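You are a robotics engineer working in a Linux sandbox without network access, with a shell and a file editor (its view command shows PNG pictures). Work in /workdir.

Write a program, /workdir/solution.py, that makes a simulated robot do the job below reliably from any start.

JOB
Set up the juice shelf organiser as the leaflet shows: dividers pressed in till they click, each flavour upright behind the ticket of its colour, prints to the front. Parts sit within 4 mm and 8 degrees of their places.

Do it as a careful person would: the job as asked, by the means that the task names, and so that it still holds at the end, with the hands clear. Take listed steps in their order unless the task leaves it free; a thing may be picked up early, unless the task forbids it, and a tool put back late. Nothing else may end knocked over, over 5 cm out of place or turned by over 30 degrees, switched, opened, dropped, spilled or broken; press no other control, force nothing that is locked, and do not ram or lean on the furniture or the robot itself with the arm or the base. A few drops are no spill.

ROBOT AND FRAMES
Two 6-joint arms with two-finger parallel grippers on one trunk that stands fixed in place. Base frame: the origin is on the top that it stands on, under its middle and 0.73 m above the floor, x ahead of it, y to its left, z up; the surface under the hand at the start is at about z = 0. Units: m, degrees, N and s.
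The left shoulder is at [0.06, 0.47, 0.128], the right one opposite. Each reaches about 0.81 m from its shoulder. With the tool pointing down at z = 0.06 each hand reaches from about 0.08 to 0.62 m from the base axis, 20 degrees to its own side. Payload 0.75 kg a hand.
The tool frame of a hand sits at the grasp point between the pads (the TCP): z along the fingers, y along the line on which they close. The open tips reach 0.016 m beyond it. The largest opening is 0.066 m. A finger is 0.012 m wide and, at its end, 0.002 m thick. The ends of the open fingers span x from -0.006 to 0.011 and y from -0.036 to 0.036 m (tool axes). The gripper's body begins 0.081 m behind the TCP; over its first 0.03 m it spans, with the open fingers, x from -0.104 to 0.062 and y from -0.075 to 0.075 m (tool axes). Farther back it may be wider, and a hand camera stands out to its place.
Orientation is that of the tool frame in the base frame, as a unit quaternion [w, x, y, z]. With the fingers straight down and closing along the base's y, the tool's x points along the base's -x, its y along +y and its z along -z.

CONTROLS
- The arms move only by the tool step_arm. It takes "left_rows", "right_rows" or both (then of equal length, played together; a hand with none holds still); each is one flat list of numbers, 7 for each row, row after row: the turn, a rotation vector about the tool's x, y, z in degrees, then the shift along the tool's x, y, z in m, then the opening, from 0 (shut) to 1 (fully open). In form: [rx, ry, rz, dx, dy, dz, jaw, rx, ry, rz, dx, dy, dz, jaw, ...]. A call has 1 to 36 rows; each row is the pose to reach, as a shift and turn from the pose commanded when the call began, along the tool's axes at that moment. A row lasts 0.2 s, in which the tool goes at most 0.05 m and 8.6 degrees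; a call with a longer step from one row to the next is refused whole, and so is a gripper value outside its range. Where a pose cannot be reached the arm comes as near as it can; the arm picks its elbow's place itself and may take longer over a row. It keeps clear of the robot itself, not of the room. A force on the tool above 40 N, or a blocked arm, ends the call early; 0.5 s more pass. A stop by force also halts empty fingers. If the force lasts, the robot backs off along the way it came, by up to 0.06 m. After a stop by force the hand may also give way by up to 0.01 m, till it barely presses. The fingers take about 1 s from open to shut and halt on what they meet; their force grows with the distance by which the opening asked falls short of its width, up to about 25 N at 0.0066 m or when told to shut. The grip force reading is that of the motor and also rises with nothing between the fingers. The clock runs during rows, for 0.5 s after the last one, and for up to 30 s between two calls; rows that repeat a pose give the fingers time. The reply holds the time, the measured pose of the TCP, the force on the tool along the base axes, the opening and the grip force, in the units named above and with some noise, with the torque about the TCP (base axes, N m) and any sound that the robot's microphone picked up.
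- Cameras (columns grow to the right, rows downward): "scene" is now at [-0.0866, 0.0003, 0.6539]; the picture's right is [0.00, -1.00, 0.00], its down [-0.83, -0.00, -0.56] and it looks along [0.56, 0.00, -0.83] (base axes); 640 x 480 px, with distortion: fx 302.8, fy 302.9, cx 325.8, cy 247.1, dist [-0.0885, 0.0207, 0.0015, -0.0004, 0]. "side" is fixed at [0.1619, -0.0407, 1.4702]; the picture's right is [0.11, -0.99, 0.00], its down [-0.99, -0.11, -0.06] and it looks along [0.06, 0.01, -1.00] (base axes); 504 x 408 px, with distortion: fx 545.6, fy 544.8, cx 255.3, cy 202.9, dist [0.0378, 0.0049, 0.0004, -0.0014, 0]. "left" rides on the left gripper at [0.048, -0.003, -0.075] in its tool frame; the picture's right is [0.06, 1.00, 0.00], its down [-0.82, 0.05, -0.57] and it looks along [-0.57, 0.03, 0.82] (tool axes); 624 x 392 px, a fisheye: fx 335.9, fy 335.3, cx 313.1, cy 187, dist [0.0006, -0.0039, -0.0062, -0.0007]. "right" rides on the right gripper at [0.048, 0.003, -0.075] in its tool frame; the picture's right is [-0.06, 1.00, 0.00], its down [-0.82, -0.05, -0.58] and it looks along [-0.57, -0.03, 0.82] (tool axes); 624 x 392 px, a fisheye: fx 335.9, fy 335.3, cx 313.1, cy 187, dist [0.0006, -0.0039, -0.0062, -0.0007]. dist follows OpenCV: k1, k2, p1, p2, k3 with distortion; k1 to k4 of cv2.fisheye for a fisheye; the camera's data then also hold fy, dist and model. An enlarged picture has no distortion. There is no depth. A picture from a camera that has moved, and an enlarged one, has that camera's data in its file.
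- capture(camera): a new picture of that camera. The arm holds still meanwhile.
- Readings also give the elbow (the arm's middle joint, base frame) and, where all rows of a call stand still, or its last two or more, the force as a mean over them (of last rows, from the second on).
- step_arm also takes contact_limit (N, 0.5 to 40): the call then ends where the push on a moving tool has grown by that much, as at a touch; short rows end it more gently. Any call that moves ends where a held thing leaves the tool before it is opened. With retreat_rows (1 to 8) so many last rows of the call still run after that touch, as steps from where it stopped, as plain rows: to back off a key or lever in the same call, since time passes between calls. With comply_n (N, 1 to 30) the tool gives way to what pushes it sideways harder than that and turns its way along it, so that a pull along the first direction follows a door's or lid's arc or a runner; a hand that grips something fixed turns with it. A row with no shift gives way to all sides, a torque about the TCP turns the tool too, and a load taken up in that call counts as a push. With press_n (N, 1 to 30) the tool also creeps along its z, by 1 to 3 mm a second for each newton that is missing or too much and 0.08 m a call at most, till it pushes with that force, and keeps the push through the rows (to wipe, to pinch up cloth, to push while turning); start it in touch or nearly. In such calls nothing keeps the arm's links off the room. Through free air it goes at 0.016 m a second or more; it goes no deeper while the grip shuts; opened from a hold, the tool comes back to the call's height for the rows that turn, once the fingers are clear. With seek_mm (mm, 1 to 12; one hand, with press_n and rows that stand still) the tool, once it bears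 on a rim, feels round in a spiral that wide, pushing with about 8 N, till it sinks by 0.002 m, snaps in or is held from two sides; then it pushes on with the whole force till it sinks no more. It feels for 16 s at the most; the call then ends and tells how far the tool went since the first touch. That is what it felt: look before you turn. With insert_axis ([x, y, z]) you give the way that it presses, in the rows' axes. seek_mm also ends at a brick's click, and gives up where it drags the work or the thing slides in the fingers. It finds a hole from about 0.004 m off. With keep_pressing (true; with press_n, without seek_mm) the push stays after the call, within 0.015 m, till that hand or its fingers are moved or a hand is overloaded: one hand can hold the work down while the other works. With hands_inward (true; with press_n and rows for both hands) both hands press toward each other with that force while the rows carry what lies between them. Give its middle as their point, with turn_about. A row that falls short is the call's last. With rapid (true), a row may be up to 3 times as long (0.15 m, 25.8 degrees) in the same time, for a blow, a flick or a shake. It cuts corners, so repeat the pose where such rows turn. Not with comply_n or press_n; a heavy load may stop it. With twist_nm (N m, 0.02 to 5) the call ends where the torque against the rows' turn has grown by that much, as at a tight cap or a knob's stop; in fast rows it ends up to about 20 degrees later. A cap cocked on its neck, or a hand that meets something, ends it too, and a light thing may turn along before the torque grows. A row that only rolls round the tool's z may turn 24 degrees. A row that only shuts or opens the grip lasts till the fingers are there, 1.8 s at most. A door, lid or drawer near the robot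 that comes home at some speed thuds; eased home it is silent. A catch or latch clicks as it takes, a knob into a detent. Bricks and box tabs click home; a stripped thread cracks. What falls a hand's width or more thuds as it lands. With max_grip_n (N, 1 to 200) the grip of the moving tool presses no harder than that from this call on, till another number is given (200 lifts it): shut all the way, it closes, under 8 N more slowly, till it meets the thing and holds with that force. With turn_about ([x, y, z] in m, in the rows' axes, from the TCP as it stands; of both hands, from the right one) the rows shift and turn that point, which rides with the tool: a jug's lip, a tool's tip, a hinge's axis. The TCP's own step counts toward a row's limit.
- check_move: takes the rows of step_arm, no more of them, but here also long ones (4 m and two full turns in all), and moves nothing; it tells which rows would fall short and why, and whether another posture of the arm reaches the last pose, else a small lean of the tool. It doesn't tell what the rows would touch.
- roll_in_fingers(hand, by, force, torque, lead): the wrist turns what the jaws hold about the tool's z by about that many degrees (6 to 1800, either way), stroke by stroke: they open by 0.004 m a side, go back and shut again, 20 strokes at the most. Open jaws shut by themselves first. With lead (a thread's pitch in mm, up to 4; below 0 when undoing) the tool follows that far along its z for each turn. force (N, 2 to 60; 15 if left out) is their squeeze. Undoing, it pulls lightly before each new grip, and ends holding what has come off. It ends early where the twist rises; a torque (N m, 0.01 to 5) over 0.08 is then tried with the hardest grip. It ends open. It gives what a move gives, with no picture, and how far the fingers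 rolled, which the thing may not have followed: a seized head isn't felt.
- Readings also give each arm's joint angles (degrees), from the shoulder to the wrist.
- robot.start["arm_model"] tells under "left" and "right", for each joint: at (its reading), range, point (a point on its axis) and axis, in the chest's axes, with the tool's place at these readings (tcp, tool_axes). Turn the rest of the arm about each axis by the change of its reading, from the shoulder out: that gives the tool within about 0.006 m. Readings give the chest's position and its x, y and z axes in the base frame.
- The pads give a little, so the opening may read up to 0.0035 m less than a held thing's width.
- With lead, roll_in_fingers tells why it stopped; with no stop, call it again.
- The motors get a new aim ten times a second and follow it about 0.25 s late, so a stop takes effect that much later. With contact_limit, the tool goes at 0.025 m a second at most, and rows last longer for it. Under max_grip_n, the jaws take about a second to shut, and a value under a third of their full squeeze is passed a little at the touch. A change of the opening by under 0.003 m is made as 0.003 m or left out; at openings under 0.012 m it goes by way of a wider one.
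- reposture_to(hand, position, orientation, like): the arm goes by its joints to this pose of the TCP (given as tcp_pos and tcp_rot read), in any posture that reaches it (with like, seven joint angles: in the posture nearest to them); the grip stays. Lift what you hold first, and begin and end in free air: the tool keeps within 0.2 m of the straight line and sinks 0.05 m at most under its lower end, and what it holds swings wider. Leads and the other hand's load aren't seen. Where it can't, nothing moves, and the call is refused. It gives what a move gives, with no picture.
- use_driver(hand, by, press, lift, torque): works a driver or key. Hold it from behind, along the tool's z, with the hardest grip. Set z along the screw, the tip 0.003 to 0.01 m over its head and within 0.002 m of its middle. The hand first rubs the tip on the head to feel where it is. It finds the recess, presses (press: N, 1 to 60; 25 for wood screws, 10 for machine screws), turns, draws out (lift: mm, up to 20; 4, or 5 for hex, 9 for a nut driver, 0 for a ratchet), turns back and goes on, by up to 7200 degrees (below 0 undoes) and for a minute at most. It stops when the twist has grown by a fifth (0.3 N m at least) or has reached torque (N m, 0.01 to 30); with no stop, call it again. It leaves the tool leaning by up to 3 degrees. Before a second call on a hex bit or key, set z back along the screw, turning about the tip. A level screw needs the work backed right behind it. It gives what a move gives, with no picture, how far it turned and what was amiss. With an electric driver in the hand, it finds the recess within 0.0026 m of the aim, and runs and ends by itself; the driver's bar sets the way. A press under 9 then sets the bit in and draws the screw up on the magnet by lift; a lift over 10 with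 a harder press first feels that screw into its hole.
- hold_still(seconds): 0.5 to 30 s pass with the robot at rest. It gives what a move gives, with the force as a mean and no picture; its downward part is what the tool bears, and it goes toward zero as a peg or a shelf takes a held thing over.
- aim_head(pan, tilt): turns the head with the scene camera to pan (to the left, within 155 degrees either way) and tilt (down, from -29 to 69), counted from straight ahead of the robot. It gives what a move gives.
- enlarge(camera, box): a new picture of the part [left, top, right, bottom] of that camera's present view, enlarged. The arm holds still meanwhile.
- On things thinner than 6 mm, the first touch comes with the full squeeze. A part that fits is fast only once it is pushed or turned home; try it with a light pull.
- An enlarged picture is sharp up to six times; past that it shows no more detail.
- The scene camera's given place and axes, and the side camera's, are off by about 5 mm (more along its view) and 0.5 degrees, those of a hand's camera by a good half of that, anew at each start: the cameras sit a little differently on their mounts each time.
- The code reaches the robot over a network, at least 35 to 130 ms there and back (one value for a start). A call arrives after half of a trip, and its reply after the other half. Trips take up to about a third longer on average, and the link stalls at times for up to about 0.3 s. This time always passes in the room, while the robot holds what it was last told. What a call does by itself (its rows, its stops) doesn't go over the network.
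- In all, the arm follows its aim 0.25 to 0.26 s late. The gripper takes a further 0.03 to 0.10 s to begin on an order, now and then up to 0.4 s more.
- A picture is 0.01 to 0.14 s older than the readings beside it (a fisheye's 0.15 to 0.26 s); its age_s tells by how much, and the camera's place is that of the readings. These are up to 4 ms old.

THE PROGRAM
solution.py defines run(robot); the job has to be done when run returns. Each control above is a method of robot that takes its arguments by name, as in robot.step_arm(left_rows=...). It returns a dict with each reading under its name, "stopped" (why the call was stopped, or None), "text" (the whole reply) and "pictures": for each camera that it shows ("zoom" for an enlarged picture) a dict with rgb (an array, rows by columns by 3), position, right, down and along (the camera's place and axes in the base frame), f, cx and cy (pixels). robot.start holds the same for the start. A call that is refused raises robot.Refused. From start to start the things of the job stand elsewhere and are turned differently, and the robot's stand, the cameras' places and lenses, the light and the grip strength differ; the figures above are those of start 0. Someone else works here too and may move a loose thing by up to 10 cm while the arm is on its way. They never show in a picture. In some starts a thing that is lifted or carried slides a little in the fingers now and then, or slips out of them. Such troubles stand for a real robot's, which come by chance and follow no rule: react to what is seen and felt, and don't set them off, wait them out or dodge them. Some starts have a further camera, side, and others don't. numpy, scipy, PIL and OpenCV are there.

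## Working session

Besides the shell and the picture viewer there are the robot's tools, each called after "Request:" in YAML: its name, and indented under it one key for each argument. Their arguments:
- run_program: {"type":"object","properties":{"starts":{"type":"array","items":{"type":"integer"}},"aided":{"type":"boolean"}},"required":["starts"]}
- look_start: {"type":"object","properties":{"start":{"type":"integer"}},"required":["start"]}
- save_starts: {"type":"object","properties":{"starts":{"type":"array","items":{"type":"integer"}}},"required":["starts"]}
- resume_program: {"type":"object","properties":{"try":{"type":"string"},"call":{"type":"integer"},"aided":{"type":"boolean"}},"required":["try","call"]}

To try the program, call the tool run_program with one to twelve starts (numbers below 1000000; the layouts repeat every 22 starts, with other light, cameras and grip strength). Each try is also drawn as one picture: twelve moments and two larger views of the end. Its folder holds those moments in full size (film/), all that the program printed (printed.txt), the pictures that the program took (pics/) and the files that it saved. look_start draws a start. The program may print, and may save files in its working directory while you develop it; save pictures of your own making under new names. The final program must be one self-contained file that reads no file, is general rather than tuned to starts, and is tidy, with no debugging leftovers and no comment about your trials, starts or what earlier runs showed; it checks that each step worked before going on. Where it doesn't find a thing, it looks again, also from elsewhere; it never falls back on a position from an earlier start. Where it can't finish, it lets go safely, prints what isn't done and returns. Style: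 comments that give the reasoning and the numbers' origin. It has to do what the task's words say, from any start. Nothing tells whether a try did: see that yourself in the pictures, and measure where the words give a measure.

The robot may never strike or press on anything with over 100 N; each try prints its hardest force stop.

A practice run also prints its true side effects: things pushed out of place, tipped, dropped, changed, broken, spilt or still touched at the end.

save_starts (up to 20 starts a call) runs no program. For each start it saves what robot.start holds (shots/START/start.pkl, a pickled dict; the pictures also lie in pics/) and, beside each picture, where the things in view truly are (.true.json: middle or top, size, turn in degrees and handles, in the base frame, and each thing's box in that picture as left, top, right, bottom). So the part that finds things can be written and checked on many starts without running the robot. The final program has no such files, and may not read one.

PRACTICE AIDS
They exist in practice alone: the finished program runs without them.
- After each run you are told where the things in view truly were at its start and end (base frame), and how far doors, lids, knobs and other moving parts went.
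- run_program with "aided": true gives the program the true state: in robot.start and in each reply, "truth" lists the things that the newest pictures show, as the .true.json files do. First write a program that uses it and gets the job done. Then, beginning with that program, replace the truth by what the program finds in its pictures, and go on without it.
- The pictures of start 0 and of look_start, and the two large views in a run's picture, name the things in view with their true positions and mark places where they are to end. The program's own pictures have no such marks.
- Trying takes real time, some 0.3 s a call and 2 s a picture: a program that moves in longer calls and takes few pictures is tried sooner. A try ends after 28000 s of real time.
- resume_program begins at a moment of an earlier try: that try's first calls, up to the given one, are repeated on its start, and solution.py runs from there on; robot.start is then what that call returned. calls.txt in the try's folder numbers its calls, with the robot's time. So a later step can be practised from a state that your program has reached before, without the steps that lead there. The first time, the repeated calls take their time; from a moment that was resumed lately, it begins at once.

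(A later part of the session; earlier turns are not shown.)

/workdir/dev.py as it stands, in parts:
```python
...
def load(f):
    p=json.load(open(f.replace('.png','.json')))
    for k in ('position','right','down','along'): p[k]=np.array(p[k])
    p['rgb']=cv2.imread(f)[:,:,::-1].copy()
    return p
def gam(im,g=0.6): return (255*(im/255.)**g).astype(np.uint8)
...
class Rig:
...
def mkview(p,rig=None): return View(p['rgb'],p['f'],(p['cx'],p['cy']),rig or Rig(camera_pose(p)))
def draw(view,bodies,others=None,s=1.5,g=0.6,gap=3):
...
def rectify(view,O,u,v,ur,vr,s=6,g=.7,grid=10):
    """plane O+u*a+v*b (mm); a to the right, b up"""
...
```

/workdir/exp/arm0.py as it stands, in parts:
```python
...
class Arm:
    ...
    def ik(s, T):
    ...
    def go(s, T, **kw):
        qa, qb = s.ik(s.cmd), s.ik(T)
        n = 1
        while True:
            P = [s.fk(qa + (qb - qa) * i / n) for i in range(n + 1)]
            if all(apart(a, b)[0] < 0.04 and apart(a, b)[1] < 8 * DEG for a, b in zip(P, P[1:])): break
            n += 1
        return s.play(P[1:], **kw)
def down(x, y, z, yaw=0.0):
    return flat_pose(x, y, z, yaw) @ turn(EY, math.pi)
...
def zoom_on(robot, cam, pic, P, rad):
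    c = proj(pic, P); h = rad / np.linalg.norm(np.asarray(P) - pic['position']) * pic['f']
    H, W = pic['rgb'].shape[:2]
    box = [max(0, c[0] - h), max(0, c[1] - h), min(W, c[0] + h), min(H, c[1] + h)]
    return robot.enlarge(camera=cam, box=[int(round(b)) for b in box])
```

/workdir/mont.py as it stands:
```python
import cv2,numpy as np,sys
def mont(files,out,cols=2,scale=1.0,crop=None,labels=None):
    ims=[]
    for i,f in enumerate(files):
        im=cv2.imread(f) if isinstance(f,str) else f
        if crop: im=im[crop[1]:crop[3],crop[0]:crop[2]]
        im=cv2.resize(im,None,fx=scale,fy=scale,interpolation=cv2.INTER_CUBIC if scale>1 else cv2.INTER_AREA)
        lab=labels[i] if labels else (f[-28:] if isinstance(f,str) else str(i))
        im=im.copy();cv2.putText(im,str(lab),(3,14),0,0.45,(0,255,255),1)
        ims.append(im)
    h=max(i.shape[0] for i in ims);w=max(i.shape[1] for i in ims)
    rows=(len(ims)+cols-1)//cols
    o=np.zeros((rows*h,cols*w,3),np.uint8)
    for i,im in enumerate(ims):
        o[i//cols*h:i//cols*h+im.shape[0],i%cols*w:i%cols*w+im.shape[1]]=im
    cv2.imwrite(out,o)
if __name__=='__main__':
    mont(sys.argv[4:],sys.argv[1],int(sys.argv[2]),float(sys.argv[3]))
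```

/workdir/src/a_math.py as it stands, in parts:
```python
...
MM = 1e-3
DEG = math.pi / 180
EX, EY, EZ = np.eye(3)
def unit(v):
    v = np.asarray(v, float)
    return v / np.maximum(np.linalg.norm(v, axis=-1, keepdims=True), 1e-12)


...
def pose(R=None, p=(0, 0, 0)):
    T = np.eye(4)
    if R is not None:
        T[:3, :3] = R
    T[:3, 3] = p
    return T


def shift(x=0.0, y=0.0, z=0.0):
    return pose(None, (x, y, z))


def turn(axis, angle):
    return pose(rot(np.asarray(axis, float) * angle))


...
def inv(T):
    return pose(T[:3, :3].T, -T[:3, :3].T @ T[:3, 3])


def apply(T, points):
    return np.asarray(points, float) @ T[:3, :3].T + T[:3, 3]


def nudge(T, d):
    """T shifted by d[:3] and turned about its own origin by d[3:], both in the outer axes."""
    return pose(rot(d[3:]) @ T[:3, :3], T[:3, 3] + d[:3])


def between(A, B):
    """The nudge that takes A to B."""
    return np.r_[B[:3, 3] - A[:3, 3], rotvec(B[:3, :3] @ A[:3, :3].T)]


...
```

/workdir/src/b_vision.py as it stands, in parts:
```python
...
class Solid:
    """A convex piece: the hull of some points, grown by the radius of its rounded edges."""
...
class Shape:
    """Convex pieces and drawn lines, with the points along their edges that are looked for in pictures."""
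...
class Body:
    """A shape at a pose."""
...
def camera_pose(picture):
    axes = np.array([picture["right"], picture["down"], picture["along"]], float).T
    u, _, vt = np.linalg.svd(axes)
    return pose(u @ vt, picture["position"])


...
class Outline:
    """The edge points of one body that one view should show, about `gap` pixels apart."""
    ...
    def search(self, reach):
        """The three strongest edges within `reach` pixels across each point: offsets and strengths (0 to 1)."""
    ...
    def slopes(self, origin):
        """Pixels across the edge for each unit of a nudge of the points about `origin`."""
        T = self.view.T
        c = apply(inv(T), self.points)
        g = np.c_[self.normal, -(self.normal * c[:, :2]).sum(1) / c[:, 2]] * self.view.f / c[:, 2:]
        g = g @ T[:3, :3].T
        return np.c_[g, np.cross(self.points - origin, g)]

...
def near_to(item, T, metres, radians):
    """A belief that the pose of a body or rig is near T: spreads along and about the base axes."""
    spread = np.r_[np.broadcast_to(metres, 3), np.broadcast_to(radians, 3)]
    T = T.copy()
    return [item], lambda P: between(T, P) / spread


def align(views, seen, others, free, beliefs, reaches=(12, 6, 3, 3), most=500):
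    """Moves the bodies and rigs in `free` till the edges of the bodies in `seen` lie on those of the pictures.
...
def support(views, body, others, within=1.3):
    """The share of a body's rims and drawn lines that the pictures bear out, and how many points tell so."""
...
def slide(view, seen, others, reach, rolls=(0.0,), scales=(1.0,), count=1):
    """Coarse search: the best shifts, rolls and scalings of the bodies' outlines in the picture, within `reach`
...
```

View /workdir/v/a.png

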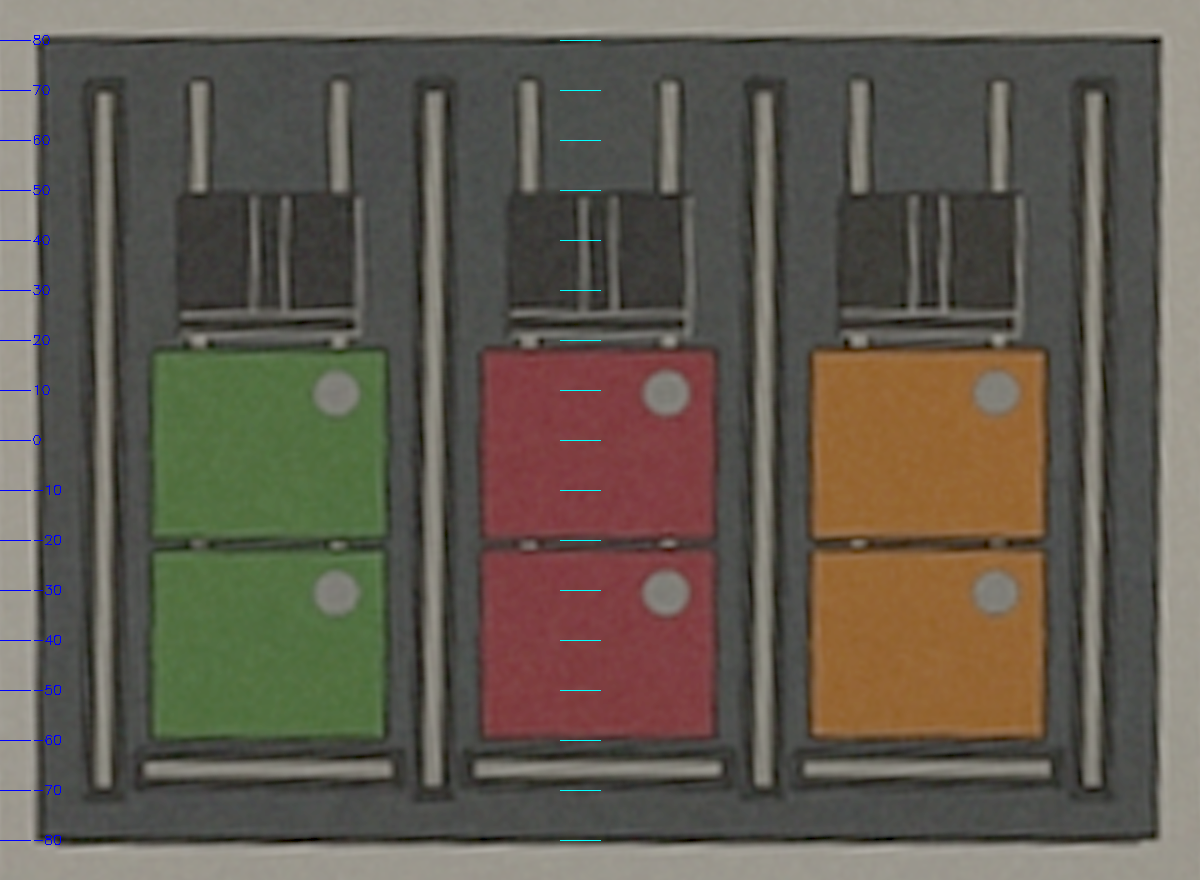

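```bash
cd /workdir
cat > exp/lay.py <<'E'
from dev import *
for s in range(22):
    tr={}
    for f in glob.glob(f'shots/{s}/pics/*.true.json'):
        d=json.load(open(f)); d=d if isinstance(d,list) else d.get('things',d)
        for t in d: tr[(t['name'],tuple(np.round(t.get('centre',t.get('top')),3)))]=t
    if s==0: print(list(tr.values())[0])
    o=[]
    for (n,c),t in tr.items():
        if n=='lane deck': o.insert(0,'DECK %d,%d y%d'%(c[0]*1e3,c[1]*1e3,t['yaw']))
    for (n,c),t in tr.items():
        if n=='back stop': o.append('S %d,%d,%d'%tuple(np.array(c)*1e3))
    for (n,c),t in tr.items():
        if 'carton' in n: o.append('%s %d,%d,%d'%(n[0],*np.array(c)*1e3))
    print(s,' | '.join(o))
E
./py exp/lay.py
cat > exp/e3.py <<'E'
import pickle
def run(robot):
    L, R = Arm(robot, 'left'), Arm(robot, 'right')
    sc = robot.start['pictures']['scene']; log = {}
    def keep(name, r, A=None):
        p = r['pictures'].get('zoom') or list(r['pictures'].values())[0]
        log[name] = dict(pic=p, read=None if A is None else A.read.copy(), q=None if A is None else A.q.copy(), w=None if A is None else A.last[A.hand + '_gripper_width'])
    R.go(down(0.12, -0.72, 0.3, -1.0))
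    P = np.array([0.14, 0.06, 0.3]); los = unit(P - sc['position'])
    z = unit(np.cross(los, np.cross([0.25, -1, 0], los)))
    for name, roll, jaw in (('x1', 0, 1), ('x5', 0, .5), ('x0', 0, 0), ('d0', 45, 0), ('y0', 90, 0), ('y1', 90, 1), ('n1', 180, 1), ('n0', 180, 0), ('m0', -90, 0), ('e1', -45, 1)):
        T = pose(np.array([los, np.cross(z, los), z]).T, P) @ turn(EZ, roll * DEG)
        q = L.ik(T)
        if q is None: print('no', name); continue
        print(name, np.round(q / DEG))
        if abs(q[5]) > 3.03 or abs(q[3]) > 3.03 or q[4] > 2.1: continue
        L.go(T, jaw=jaw, hold=6)
        keep(name, zoom_on(robot, 'scene', sc, apply(L.read, [0, 0, -0.035]), 0.062), L)
        if jaw == 1 or name == 'm0': keep(name + 'w', zoom_on(robot, 'scene', sc, apply(L.read, [0, 0, -0.11]), 0.15), L)
    pickle.dump(log, open('log.pkl', 'wb'))
E
cat src/a_math.py exp/arm0.py exp/e3.py > solution.py
```

```text
{'name': 'lane deck', 'centre': [0.378, 0.015, 0.008], 'size': [0.224, 0.16, 0.016], 'yaw': 37.0, 'tilt': 0, 'foot_top_z': [0.0, 0.016], 'box': [6, -105, 261, 151]}
0 DECK 378,15 y37 | S 321,454,44 | S 451,158,14 | S 320,297,45 | g 114,-200,60 | l 279,-282,68 | o 262,-361,68 | g 374,-386,68 | l 493,-357,68 | o 444,-262,68
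1 DECK 320,41 y-61 | S 471,161,14 | S 344,497,36 | S 327,419,44 | g 140,-96,24 | l 310,-376,68 | o 135,-342,24 | g 420,-400,68 | l 501,-381,68 | o 361,-221,68
2 DECK 335,42 y19 | S 488,285,44 | S 399,307,44 | S 319,422,44 | g 158,-165,60 | l 231,-343,68 | o 311,-214,68 | g 391,-156,68 | l 496,-381,68 | o 477,-254,68
3 DECK 308,-88 y3 | S 544,275,18 | S 408,136,44 | S 335,207,44 | g 278,-353,68 | l 121,-281,60 | o 321,-411,27 | g 370,-305,68 | l 449,-411,68 | o 495,-278,68
4 DECK 270,10 y-38 | S 489,314,36 | S 270,429,44 | S 368,125,14 | g 65,-197,60 | l 95,-268,19 | o 253,-392,68 | g 296,-237,68 | l 417,-308,68 | o 460,-114,24
5 DECK 403,-99 y-101 | S 323,264,44 | S 383,108,36 | S 505,220,45 | g 400,-397,32 | l 75,-275,60 | o 265,-286,68 | g 442,-304,68 | l 410,-549,24 | o 354,-367,68
6 DECK 303,94 y13 | S 441,350,45 | S 359,214,22 | S 450,210,14 | g 106,-159,60 | l 178,-150,60 | o 270,-394,68 | g 464,-64,19 | l 371,-493,27 | o 493,-323,68
7 DECK 383,0 y172 | S 459,550,14 | S 505,215,36 | S 538,500,36 | g 134,-296,60 | l 162,-178,60 | o 256,-171,68 | g 550,-481,21 | l 390,-69,35 | o 370,-325,68
8 DECK 272,15 y69 | S 333,206,36 | S 466,319,42 | S 410,501,36 | g 144,-249,19 | l 294,-393,68 | o 129,-325,24 | g 500,-294,68 | l 349,-274,68 | o 402,-178,68
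9 DECK 275,34 y-7 | S 463,257,44 | S 306,145,24 | S 254,297,26 | g 76,-312,60 | l 222,-217,68 | o 114,-242,60 | g 549,-266,24 | l 325,-188,68 | o 296,-423,68
10 DECK 339,-40 y-31 | S 343,236,44 | S 495,227,44 | S 395,76,5 | g 269,-323,68 | l 160,-348,60 | o 272,-166,24 | g 598,-360,19 | l 500,-145,19 | o 407,-338,68
11 DECK 287,-60 y84 | S 372,258,45 | S 495,202,18 | S 274,258,45 | g 107,-240,60 | l 210,-379,68 | o 255,-315,68 | g 297,-554,28 | l 425,-233,68 | o 422,-346,68
12 DECK 343,44 y-80 | S 574,324,14 | S 327,332,44 | S 344,270,46 | g 295,-451,19 | l 130,-293,60 | o 165,-173,60 | g 520,-296,68 | l 324,-289,68 | o 361,-364,68
13 DECK 288,62 y16 | S 454,262,44 | S 405,351,42 | S 335,206,36 | g 279,-152,68 | l 228,-312,68 | o 74,-143,60 | g 511,-331,68 | l 375,-346,68 | o 492,-180,68
14 DECK 375,-48 y157 | S 441,231,42 | S 362,147,45 | S 331,232,41 | g 465,-514,23 | l 190,-586,19 | o 206,-255,68 | g 481,-411,68 | l 331,-355,68 | o 392,-322,68
15 DECK 316,31 y-10 | S 484,270,46 | S 325,350,44 | S 429,320,42 | g 241,-67,30 | l 174,-285,60 | o 131,-197,60 | g 324,-262,68 | l 477,-287,68 | o 450,-395,68
16 DECK 286,14 y88 | S 322,358,44 | S 336,208,36 | S 470,208,36 | g 168,-145,60 | l 268,-234,68 | o 143,-333,24 | g 547,-497,21 | l 494,-165,68 | o 481,-312,68
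17 DECK 314,21 y159 | S 320,320,44 | S 321,476,44 | S 396,323,44 | g 121,-320,60 | l 133,-144,24 | o 144,-220,60 | g 448,-169,68 | l 477,-277,68 | o 355,-267,68
18 DECK 300,44 y24 | S 533,312,14 | S 400,287,43 | S 315,342,44 | g 154,-196,19 | l 260,-388,68 | o 75,-239,60 | g 349,-360,68 | l 506,-391,68 | o 388,-67,19
19 DECK 301,26 y-100 | S 463,186,14 | S 332,214,36 | S 384,238,45 | g 250,-177,68 | l 272,-497,24 | o 225,-275,68 | g 349,-153,68 | l 496,-152,68 | o 385,-358,68
20 DECK 237,-7 y95 | S 436,126,18 | S 267,182,44 | S 268,295,44 | g 269,-337,68 | l 178,-321,68 | o 180,-234,68 | g 383,-392,68 | l 287,-221,68 | o 465,-376,68
21 DECK 368,48 y-93 | S 539,338,16 | S 352,340,44 | S 332,261,44 | g 315,-294,68 | l 225,-299,68 | o 170,-173,60 | g 427,-474,24 | l 521,-56,19 | o 513,-295,68
```

Request:
run_program:
  starts: [20]
  aided: true

```text
start 20: the program ran to its end; ended at 41 s after 23 calls; force stops 0; side effects: none; picture: runs/007_start20/film.png
truly, at the start (base frame, m): lane deck middle [0.237, -0.007, 0.008], turned 95.0 degrees; back stop middle [0.436, 0.126, 0.018], turned 121.0 degrees; back stop middle [0.267, 0.182, 0.044], turned 110.0 degrees; back stop middle [0.268, 0.295, 0.044], turned 116.0 degrees; guava shelf ticket middle [0.215, 0.23, 0.031], turned -90.0 degrees; litchi shelf ticket middle [0.215, 0.38, 0.031], turned -90.0 degrees; orange shelf ticket middle [0.215, 0.305, 0.031], turned -90.0 degrees; guava drink carton middle [0.269, -0.337, 0.068], turned -48.0 degrees; litchi drink carton middle [0.178, -0.321, 0.068], turned -125.0 degrees; orange drink carton middle [0.18, -0.234, 0.068], turned 30.0 degrees; guava drink carton middle [0.383, -0.392, 0.068], turned 124.0 degrees; litchi drink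 carton middle [0.287, -0.221, 0.068], turned -42.0 degrees; orange drink carton middle [0.465, -0.376, 0.068], turned -155.0 degrees; lane divider middle [0.385, 0.41, 0.034], turned -90.0 degrees; lane divider middle [0.385, 0.374, 0.034], turned -90.0 degrees; lane divider middle [0.385, 0.338, 0.034], turned -90.0 degrees
truly, at the end (base frame, m): lane deck middle [0.237, -0.007, 0.008], turned 95.0 degrees; back stop middle [0.436, 0.126, 0.018], turned 121.0 degrees; back stop middle [0.267, 0.182, 0.044], turned 110.0 degrees; back stop middle [0.268, 0.295, 0.044], turned 116.0 degrees; guava shelf ticket middle [0.215, 0.23, 0.031], turned -90.0 degrees; litchi shelf ticket middle [0.215, 0.38, 0.031], turned -90.0 degrees; orange shelf ticket middle [0.215, 0.305, 0.031], turned -90.0 degrees; guava drink carton middle [0.269, -0.337, 0.068], turned -48.0 degrees; litchi drink carton middle [0.178, -0.321, 0.068], turned -125.0 degrees; orange drink carton middle [0.18, -0.234, 0.068], turned 30.0 degrees; guava drink carton middle [0.383, -0.392, 0.068], turned 124.0 degrees; litchi drink carton middle [0.287, -0.221, 0.068], turned -42.0 degrees; orange drink carton middle [0.465, -0.376, 0.068], turned -155.0 degrees; lane divider middle [0.385, 0.41, 0.034], turned -90.0 degrees; lane divider middle [0.385, 0.374, 0.034], turned -90.0 degrees; lane divider middle [0.385, 0.338, 0.034], turned -90.0 degrees
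x1 [ -82.  -21.  137.  166.   26. -135.]
x5 [ -82.  -21.  137.  166.   26. -135.]
x0 [ -82.  -21.  137.  166.   26. -135.]
d0 [-82. -21. 137. 166.  26. -90.]
y0 [-82. -21. 137. 166.  26. -45.]
y1 [-82. -21. 137. 166.  26. -45.]
n1 [-82. -21. 137. 166.  26.  45.]
n0 [-82. -21. 137. 166.  26.  45.]
m0 [-82. -21. 137. 166.  26. 135.]
e1 [ -82.  -21.  137.  166.   26. -180.]
```

```bash
cd /workdir && cat > exp/m4.py <<'E'
from dev import *
log=pickle.load(open('runs/007_start20/log.pkl','rb'))
print({k:v['w'] for k,v in log.items()})
ks=['x1','x0','y0','y1','n1','n0']
mont([gam(log[k]['pic']['rgb'],.55)[:,:,::-1] for k in ks],'v/a.png',2,1.0,labels=ks)
ks=['x1w','y1w','n1w','m0w']
mont([gam(log[k]['pic']['rgb'],.55)[:,:,::-1] for k in ks],'v/b.png',2,1.0,labels=ks)
E
./py exp/m4.py
```

```text
{'x1': 0.066, 'x1w': 0.066, 'x5': 0.033, 'x0': 0.0, 'd0': 0.0, 'y0': 0.0, 'y1': 0.066, 'y1w': 0.066, 'n1': 0.066, 'n1w': 0.066, 'n0': 0.0, 'm0': 0.0, 'm0w': 0.0}
```

View /workdir/v/a.png

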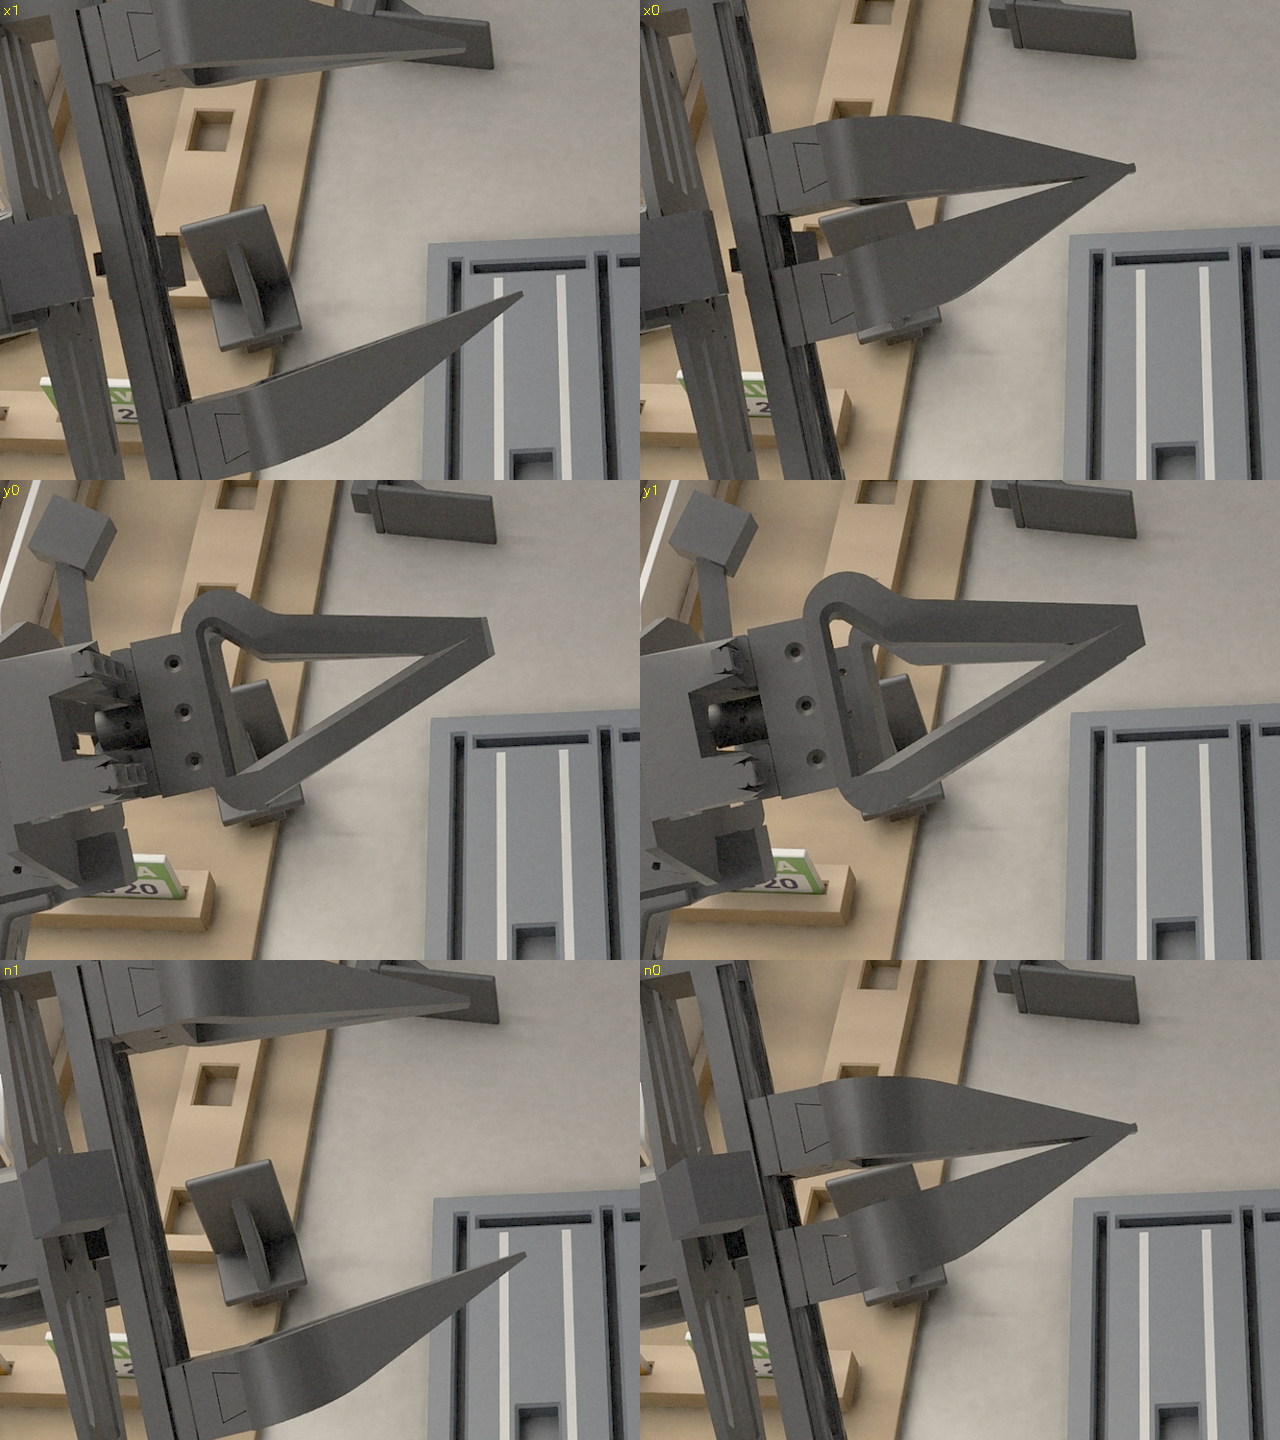

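View /workdir/v/b.png

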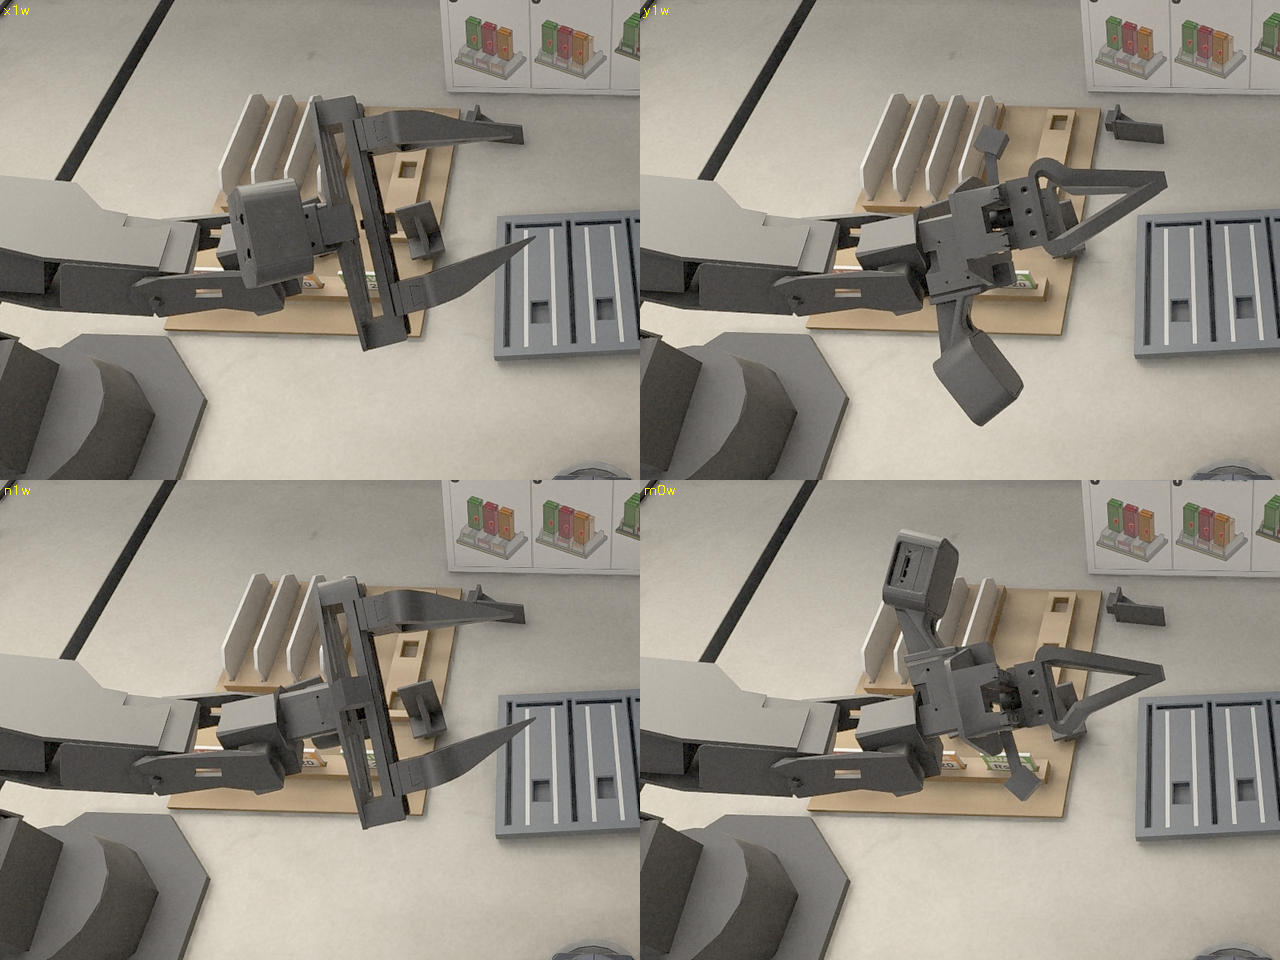

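```bash
cd /workdir && cat > exp/m5.py <<'E'
from dev import *
log=pickle.load(open('runs/007_start20/log.pkl','rb'))
# tips: find the tool pose in camera from hand-marked points, then rectify
ims=[]
for k,u,v,O in (('y0',EZ,EX,[0,0,0]),('x0',EZ,EY,[0,0,0]),('n0',EZ,EY,[0,0,0]),('m0',EZ,EX,[0,0,0])):
    l=log[k]; V=mkview(l['pic']); T=l['read']
    ims.append(rectify(V,apply(T,np.array(O)*MM),T[:3,:3]@u,T[:3,:3]@v,(-100,30),(-50,50),s=5,g=.55))
mont(ims,'v/a.png',2,1.0)
E
./py exp/m5.py
```

```text
(no output)
```

View /workdir/v/a.png

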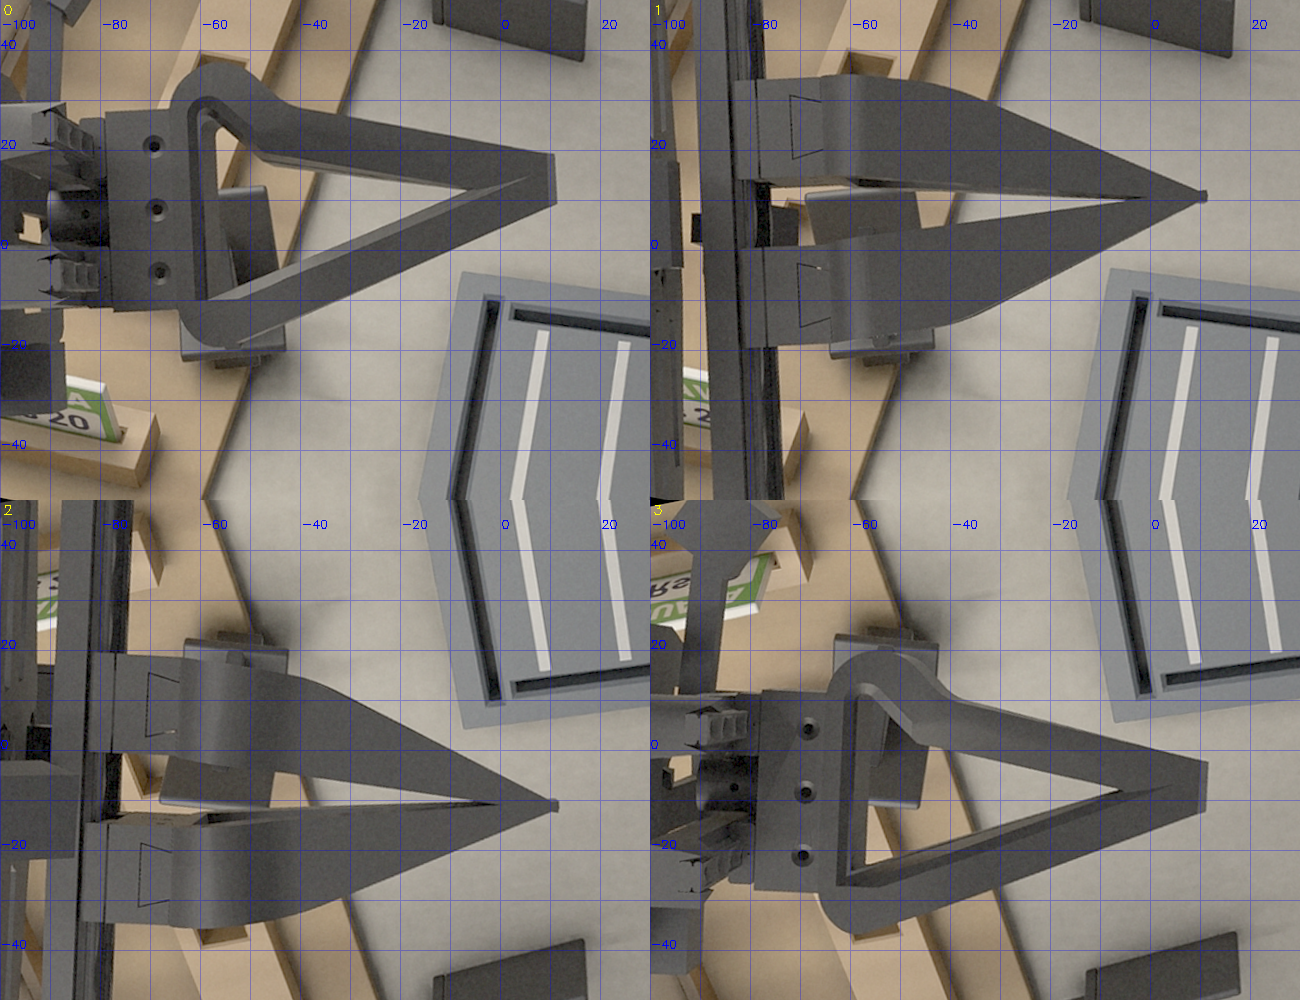

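```bash
cd /workdir && cat > exp/m6.py <<'E'
from dev import *
log=pickle.load(open('runs/007_start20/log.pkl','rb'))
par=dict(xa=8.3,xb=-1.5,xa2=18.5,xb2=-23.,yi=-1.3,yi2=4.2,yo=0.0,yo2=21.)
def finger(side,xa,xb,xa2,xb2,yi,yi2,yo,yo2):
    P=[(x,side*y,16) for x in (xa,xb) for y in (yi,yo)]+[(x,side*y,-34) for x in (xa2,xb2) for y in (yi2,yo2)]
    sh=Shape([Solid(np.array(P)*MM)]); sh.samples=sh.samples[sh.samples[:,2]>-.0335]; return sh
ks=['x1','x5','x0','d0','y0','y1','n1','n0','m0']
ref=log['x0']['read']; C=camera_pose(log['x0']['pic'])
rig=Rig(inv(ref)@C); rig.T=nudge(rig.T,np.zeros(6))
# world = tool frame at x0 (shifted up so that nothing is below the table)
W=shift(0,0,1)
rig.T=W@shift(0,-.0108,.005)@turn(EX,2*DEG)@inv(ref)@C
def setup(par):
    out=[]
    for k in ks:
        l=log[k]; T=W@inv(ref)@l['read']
        B=[Body(finger(s,**par),T@shift(0,s*l['w']/2,0)) for s in (1,-1)]
        out.append((mkview(l['pic'],rig),B))
    return out
def resid(x,reach,S=None):
    pass
x=np.array(list(par.values())); names=list(par)
for it,reach in enumerate((25,16,10,6,4,3,3,3)):
    S=setup(dict(zip(names,x))); Js=[];es=[];ws=[]
    for (V,B),k in zip(S,ks):
        for b,s in zip(B,(1,-1)):
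            l=Outline(V,b,B,gap=3)
            if len(l)<4: continue
            l.search(reach); sl=l.slopes(rig.T[:3,3])
            p=apply(inv(b.T),l.points)/MM; t=(16-p[:,2])/50; P=dict(zip(names,x))
            u=((p[:,0]-(P['xb']*(1-t)+P['xb2']*t))/((P['xa']-P['xb'])*(1-t)+(P['xa2']-P['xb2'])*t)).clip(0,1)
            v=((s*p[:,1]-(P['yi']*(1-t)+P['yi2']*t))/((P['yo']-P['yi'])*(1-t)+(P['yo2']-P['yi2'])*t)).clip(0,1)
            gx=sl[:,:3]@b.T[:3,0]*MM; gy=sl[:,:3]@b.T[:3,1]*s*MM
            J=np.c_[-sl,gx*u*(1-t),gx*(1-u)*(1-t),gx*u*t,gx*(1-u)*t,gy*(1-v)*(1-t),gy*(1-v)*t,gy*v*(1-t),gy*v*t]
            Js.append(J);es.append(l.offsets[:,0]);ws.append(l.strength[:,0]*np.where(l.outer,1,.3))
    J,e,w=np.vstack(Js),np.concatenate(es),np.concatenate(ws); d=np.zeros(14)
    pri=np.diag(np.r_[np.ones(3)*1e3,np.ones(3)*1e2,np.ones(8)*(1e4 if it<2 else .1)])
    for width in np.geomspace(.6*reach,max(.6,.2*reach),6):
        ww=w/(1+((e-J@d)/width)**2)**2; d=np.linalg.solve((J*ww[:,None]).T@J+pri,J.T@(ww*e))
    rig.T=nudge(rig.T,d[:6]); x=x+d[6:]
    print(reach,dict(zip(names,x.round(2))),np.median(abs(e)))
S=setup(dict(zip(names,x)))
mont([draw(V,B,s=1) for V,B in S][::1][:9],'v/a.png',3,.75)
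pickle.dump((inv(W)@rig.T,),open('exp/frig.pkl','wb'))
E
./py exp/m6.py
```

```text
25 {'xa': np.float64(8.29), 'xb': np.float64(-1.46), 'xa2': np.float64(18.49), 'xb2': np.float64(-22.96), 'yi': np.float64(-1.32), 'yi2': np.float64(4.17), 'yo': np.float64(0.06), 'yo2': np.float64(21.08)} 4.796806991100311
16 {'xa': np.float64(8.27), 'xb': np.float64(-1.43), 'xa2': np.float64(18.48), 'xb2': np.float64(-22.94), 'yi': np.float64(-1.31), 'yi2': np.float64(4.16), 'yo': np.float64(0.1), 'yo2': np.float64(21.12)} 3.483668029308319
10 {'xa': np.float64(8.31), 'xb': np.float64(-1.39), 'xa2': np.float64(18.31), 'xb2': np.float64(-20.5), 'yi': np.float64(-1.07), 'yi2': np.float64(4.14), 'yo': np.float64(0.44), 'yo2': np.float64(22.61)} 2.00702110491693
6 {'xa': np.float64(8.32), 'xb': np.float64(-1.35), 'xa2': np.float64(18.3), 'xb2': np.float64(-20.54), 'yi': np.float64(-0.97), 'yi2': np.float64(4.18), 'yo': np.float64(0.42), 'yo2': np.float64(22.7)} 0.6483114957809448
4 {'xa': np.float64(8.31), 'xb': np.float64(-1.31), 'xa2': np.float64(18.28), 'xb2': np.float64(-20.52), 'yi': np.float64(-0.96), 'yi2': np.float64(4.24), 'yo': np.float64(0.41), 'yo2': np.float64(22.72)} 0.47364702820777893
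3 {'xa': np.float64(8.31), 'xb': np.float64(-1.3), 'xa2': np.float64(18.28), 'xb2': np.float64(-20.51), 'yi': np.float64(-0.93), 'yi2': np.float64(4.26), 'yo': np.float64(0.4), 'yo2': np.float64(22.74)} 0.3903906047344208
3 {'xa': np.float64(8.31), 'xb': np.float64(-1.3), 'xa2': np.float64(18.28), 'xb2': np.float64(-20.51), 'yi': np.float64(-0.92), 'yi2': np.float64(4.27), 'yo': np.float64(0.4), 'yo2': np.float64(22.75)} 0.34701594710350037
3 {'xa': np.float64(8.31), 'xb': np.float64(-1.3), 'xa2': np.float64(18.28), 'xb2': np.float64(-20.51), 'yi': np.float64(-0.92), 'yi2': np.float64(4.27), 'yo': np.float64(0.4), 'yo2': np.float64(22.75)} 0.34727469086647034
```

View /workdir/v/a.png

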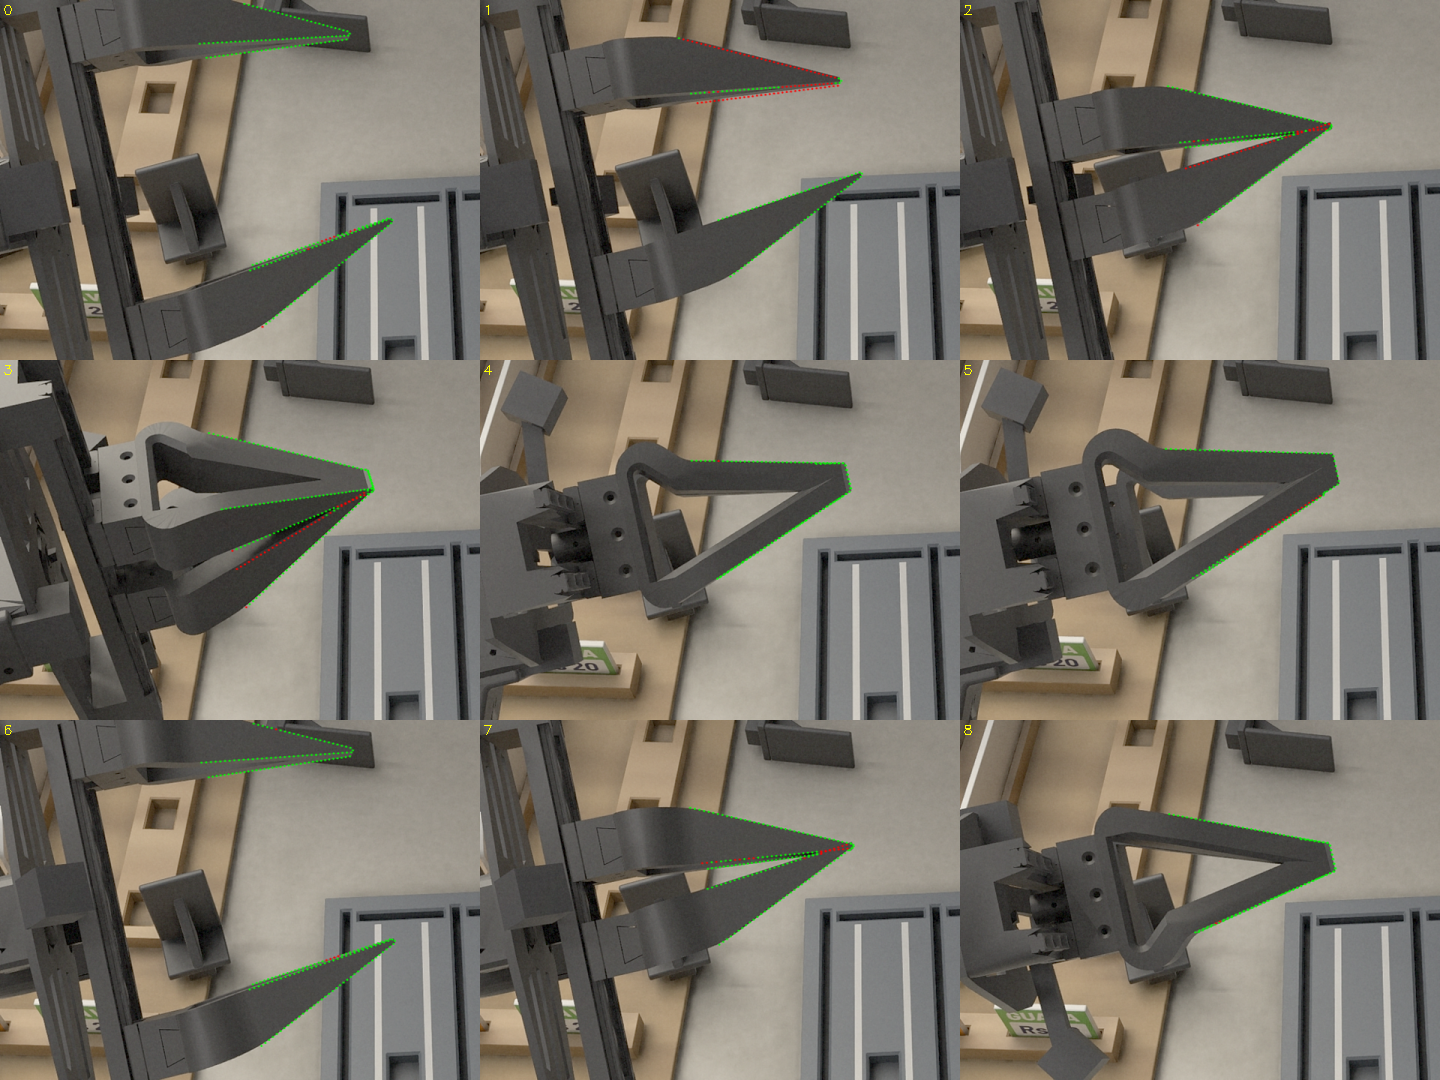

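```bash
cd /workdir
cat > exp/m7.py <<'E'
from dev import *
log,tr=pickle.load(open('runs/006_start20/log.pkl','rb'))
par=dict(xa=8.3,xb=-1.3,xa2=18.3,xb2=-20.5,yi=-.92,yi2=4.27,yo=0.4,yo2=22.75)
def finger(side,xa,xb,xa2,xb2,yi,yi2,yo,yo2):
    P=[(x,side*y,16) for x in (xa,xb) for y in (yi,yo)]+[(x,side*y,-34) for x in (xa2,xb2) for y in (yi2,yo2)]
    sh=Shape([Solid(np.array(P)*MM)]); sh.samples=sh.samples[sh.samples[:,2]>-.0335]; return sh
W=shift(0,0,1); ims=[]
for k in ['h1.00','h0.75','h0.50','h0.25','h0.06','h0.00']:
    l=log[k]; M=inv(l['read'])@camera_pose(l['pic']); rig=Rig(W@M)
    V=mkview(l['pic'],rig); B=[Body(finger(s,**par),W@shift(0,s*l['w']/2,0)) for s in (1,-1)]
    T0=rig.T.copy()
    c=slide(V,B,B,50,[-.01,0,.01]); rig.T=c[0]
    cov=align([V],B,B,[rig],[near_to(rig,T0,.004,.5*DEG)],(12,6,3,3,3))
    print(k,l['w'],between(T0,rig.T)/U,np.sqrt(np.diag(cov))/U,support([V],B[0],B),support([V],B[1],B))
    ims.append(draw(V,B,s=1))
print(M)
mont(ims,'v/a.png',3,.75)
E
./py exp/m7.py
```

```text
h1.00 0.066 [-4.86  0.93 -3.87  0.28 -0.24 -0.25] [0.5  0.58 0.49 0.26 0.34 0.22] (0.1636854195517079, 56) (0.8835942067034424, 56)
h0.75 0.0499 [-7.08  0.19  1.62  0.35 -0.26  0.51] [0.4  0.44 0.84 0.22 0.28 0.15] (0.2786815823778516, 57) (0.9330583385225969, 61)
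h0.50 0.033 [-6.85  0.11  2.28  0.36 -0.66  0.58] [0.29 0.39 0.76 0.21 0.17 0.15] (0.40572288669421835, 64) (0.9439364707358004, 68)
h0.25 0.0169 [-6.52 -2.73  0.11 -0.09 -0.66  0.1 ] [0.46 0.53 1.35 0.2  0.13 0.3 ] (0.6265011737955275, 70) (0.4908633769141328, 78)
h0.06 0.0039 [-5.17 -1.07 -1.73 -0.12 -0.47  0.61] [1.28 0.23 3.59 0.11 0.11 0.13] (0.33543169937383527, 79) (0.8611197887825524, 80)
h0.00 0.0 [-5.65 -1.06  1.61  0.15 -0.7   0.65] [0.49 0.22 1.31 0.13 0.11 0.14] (0.8952133040799567, 67) (0.8849141841116092, 68)
[[ 0.06 -0.82 -0.57  0.05]
 [ 1.    0.05  0.03 -0.  ]
 [ 0.   -0.57  0.82 -0.08]
 [ 0.    0.    0.    1.  ]]
```

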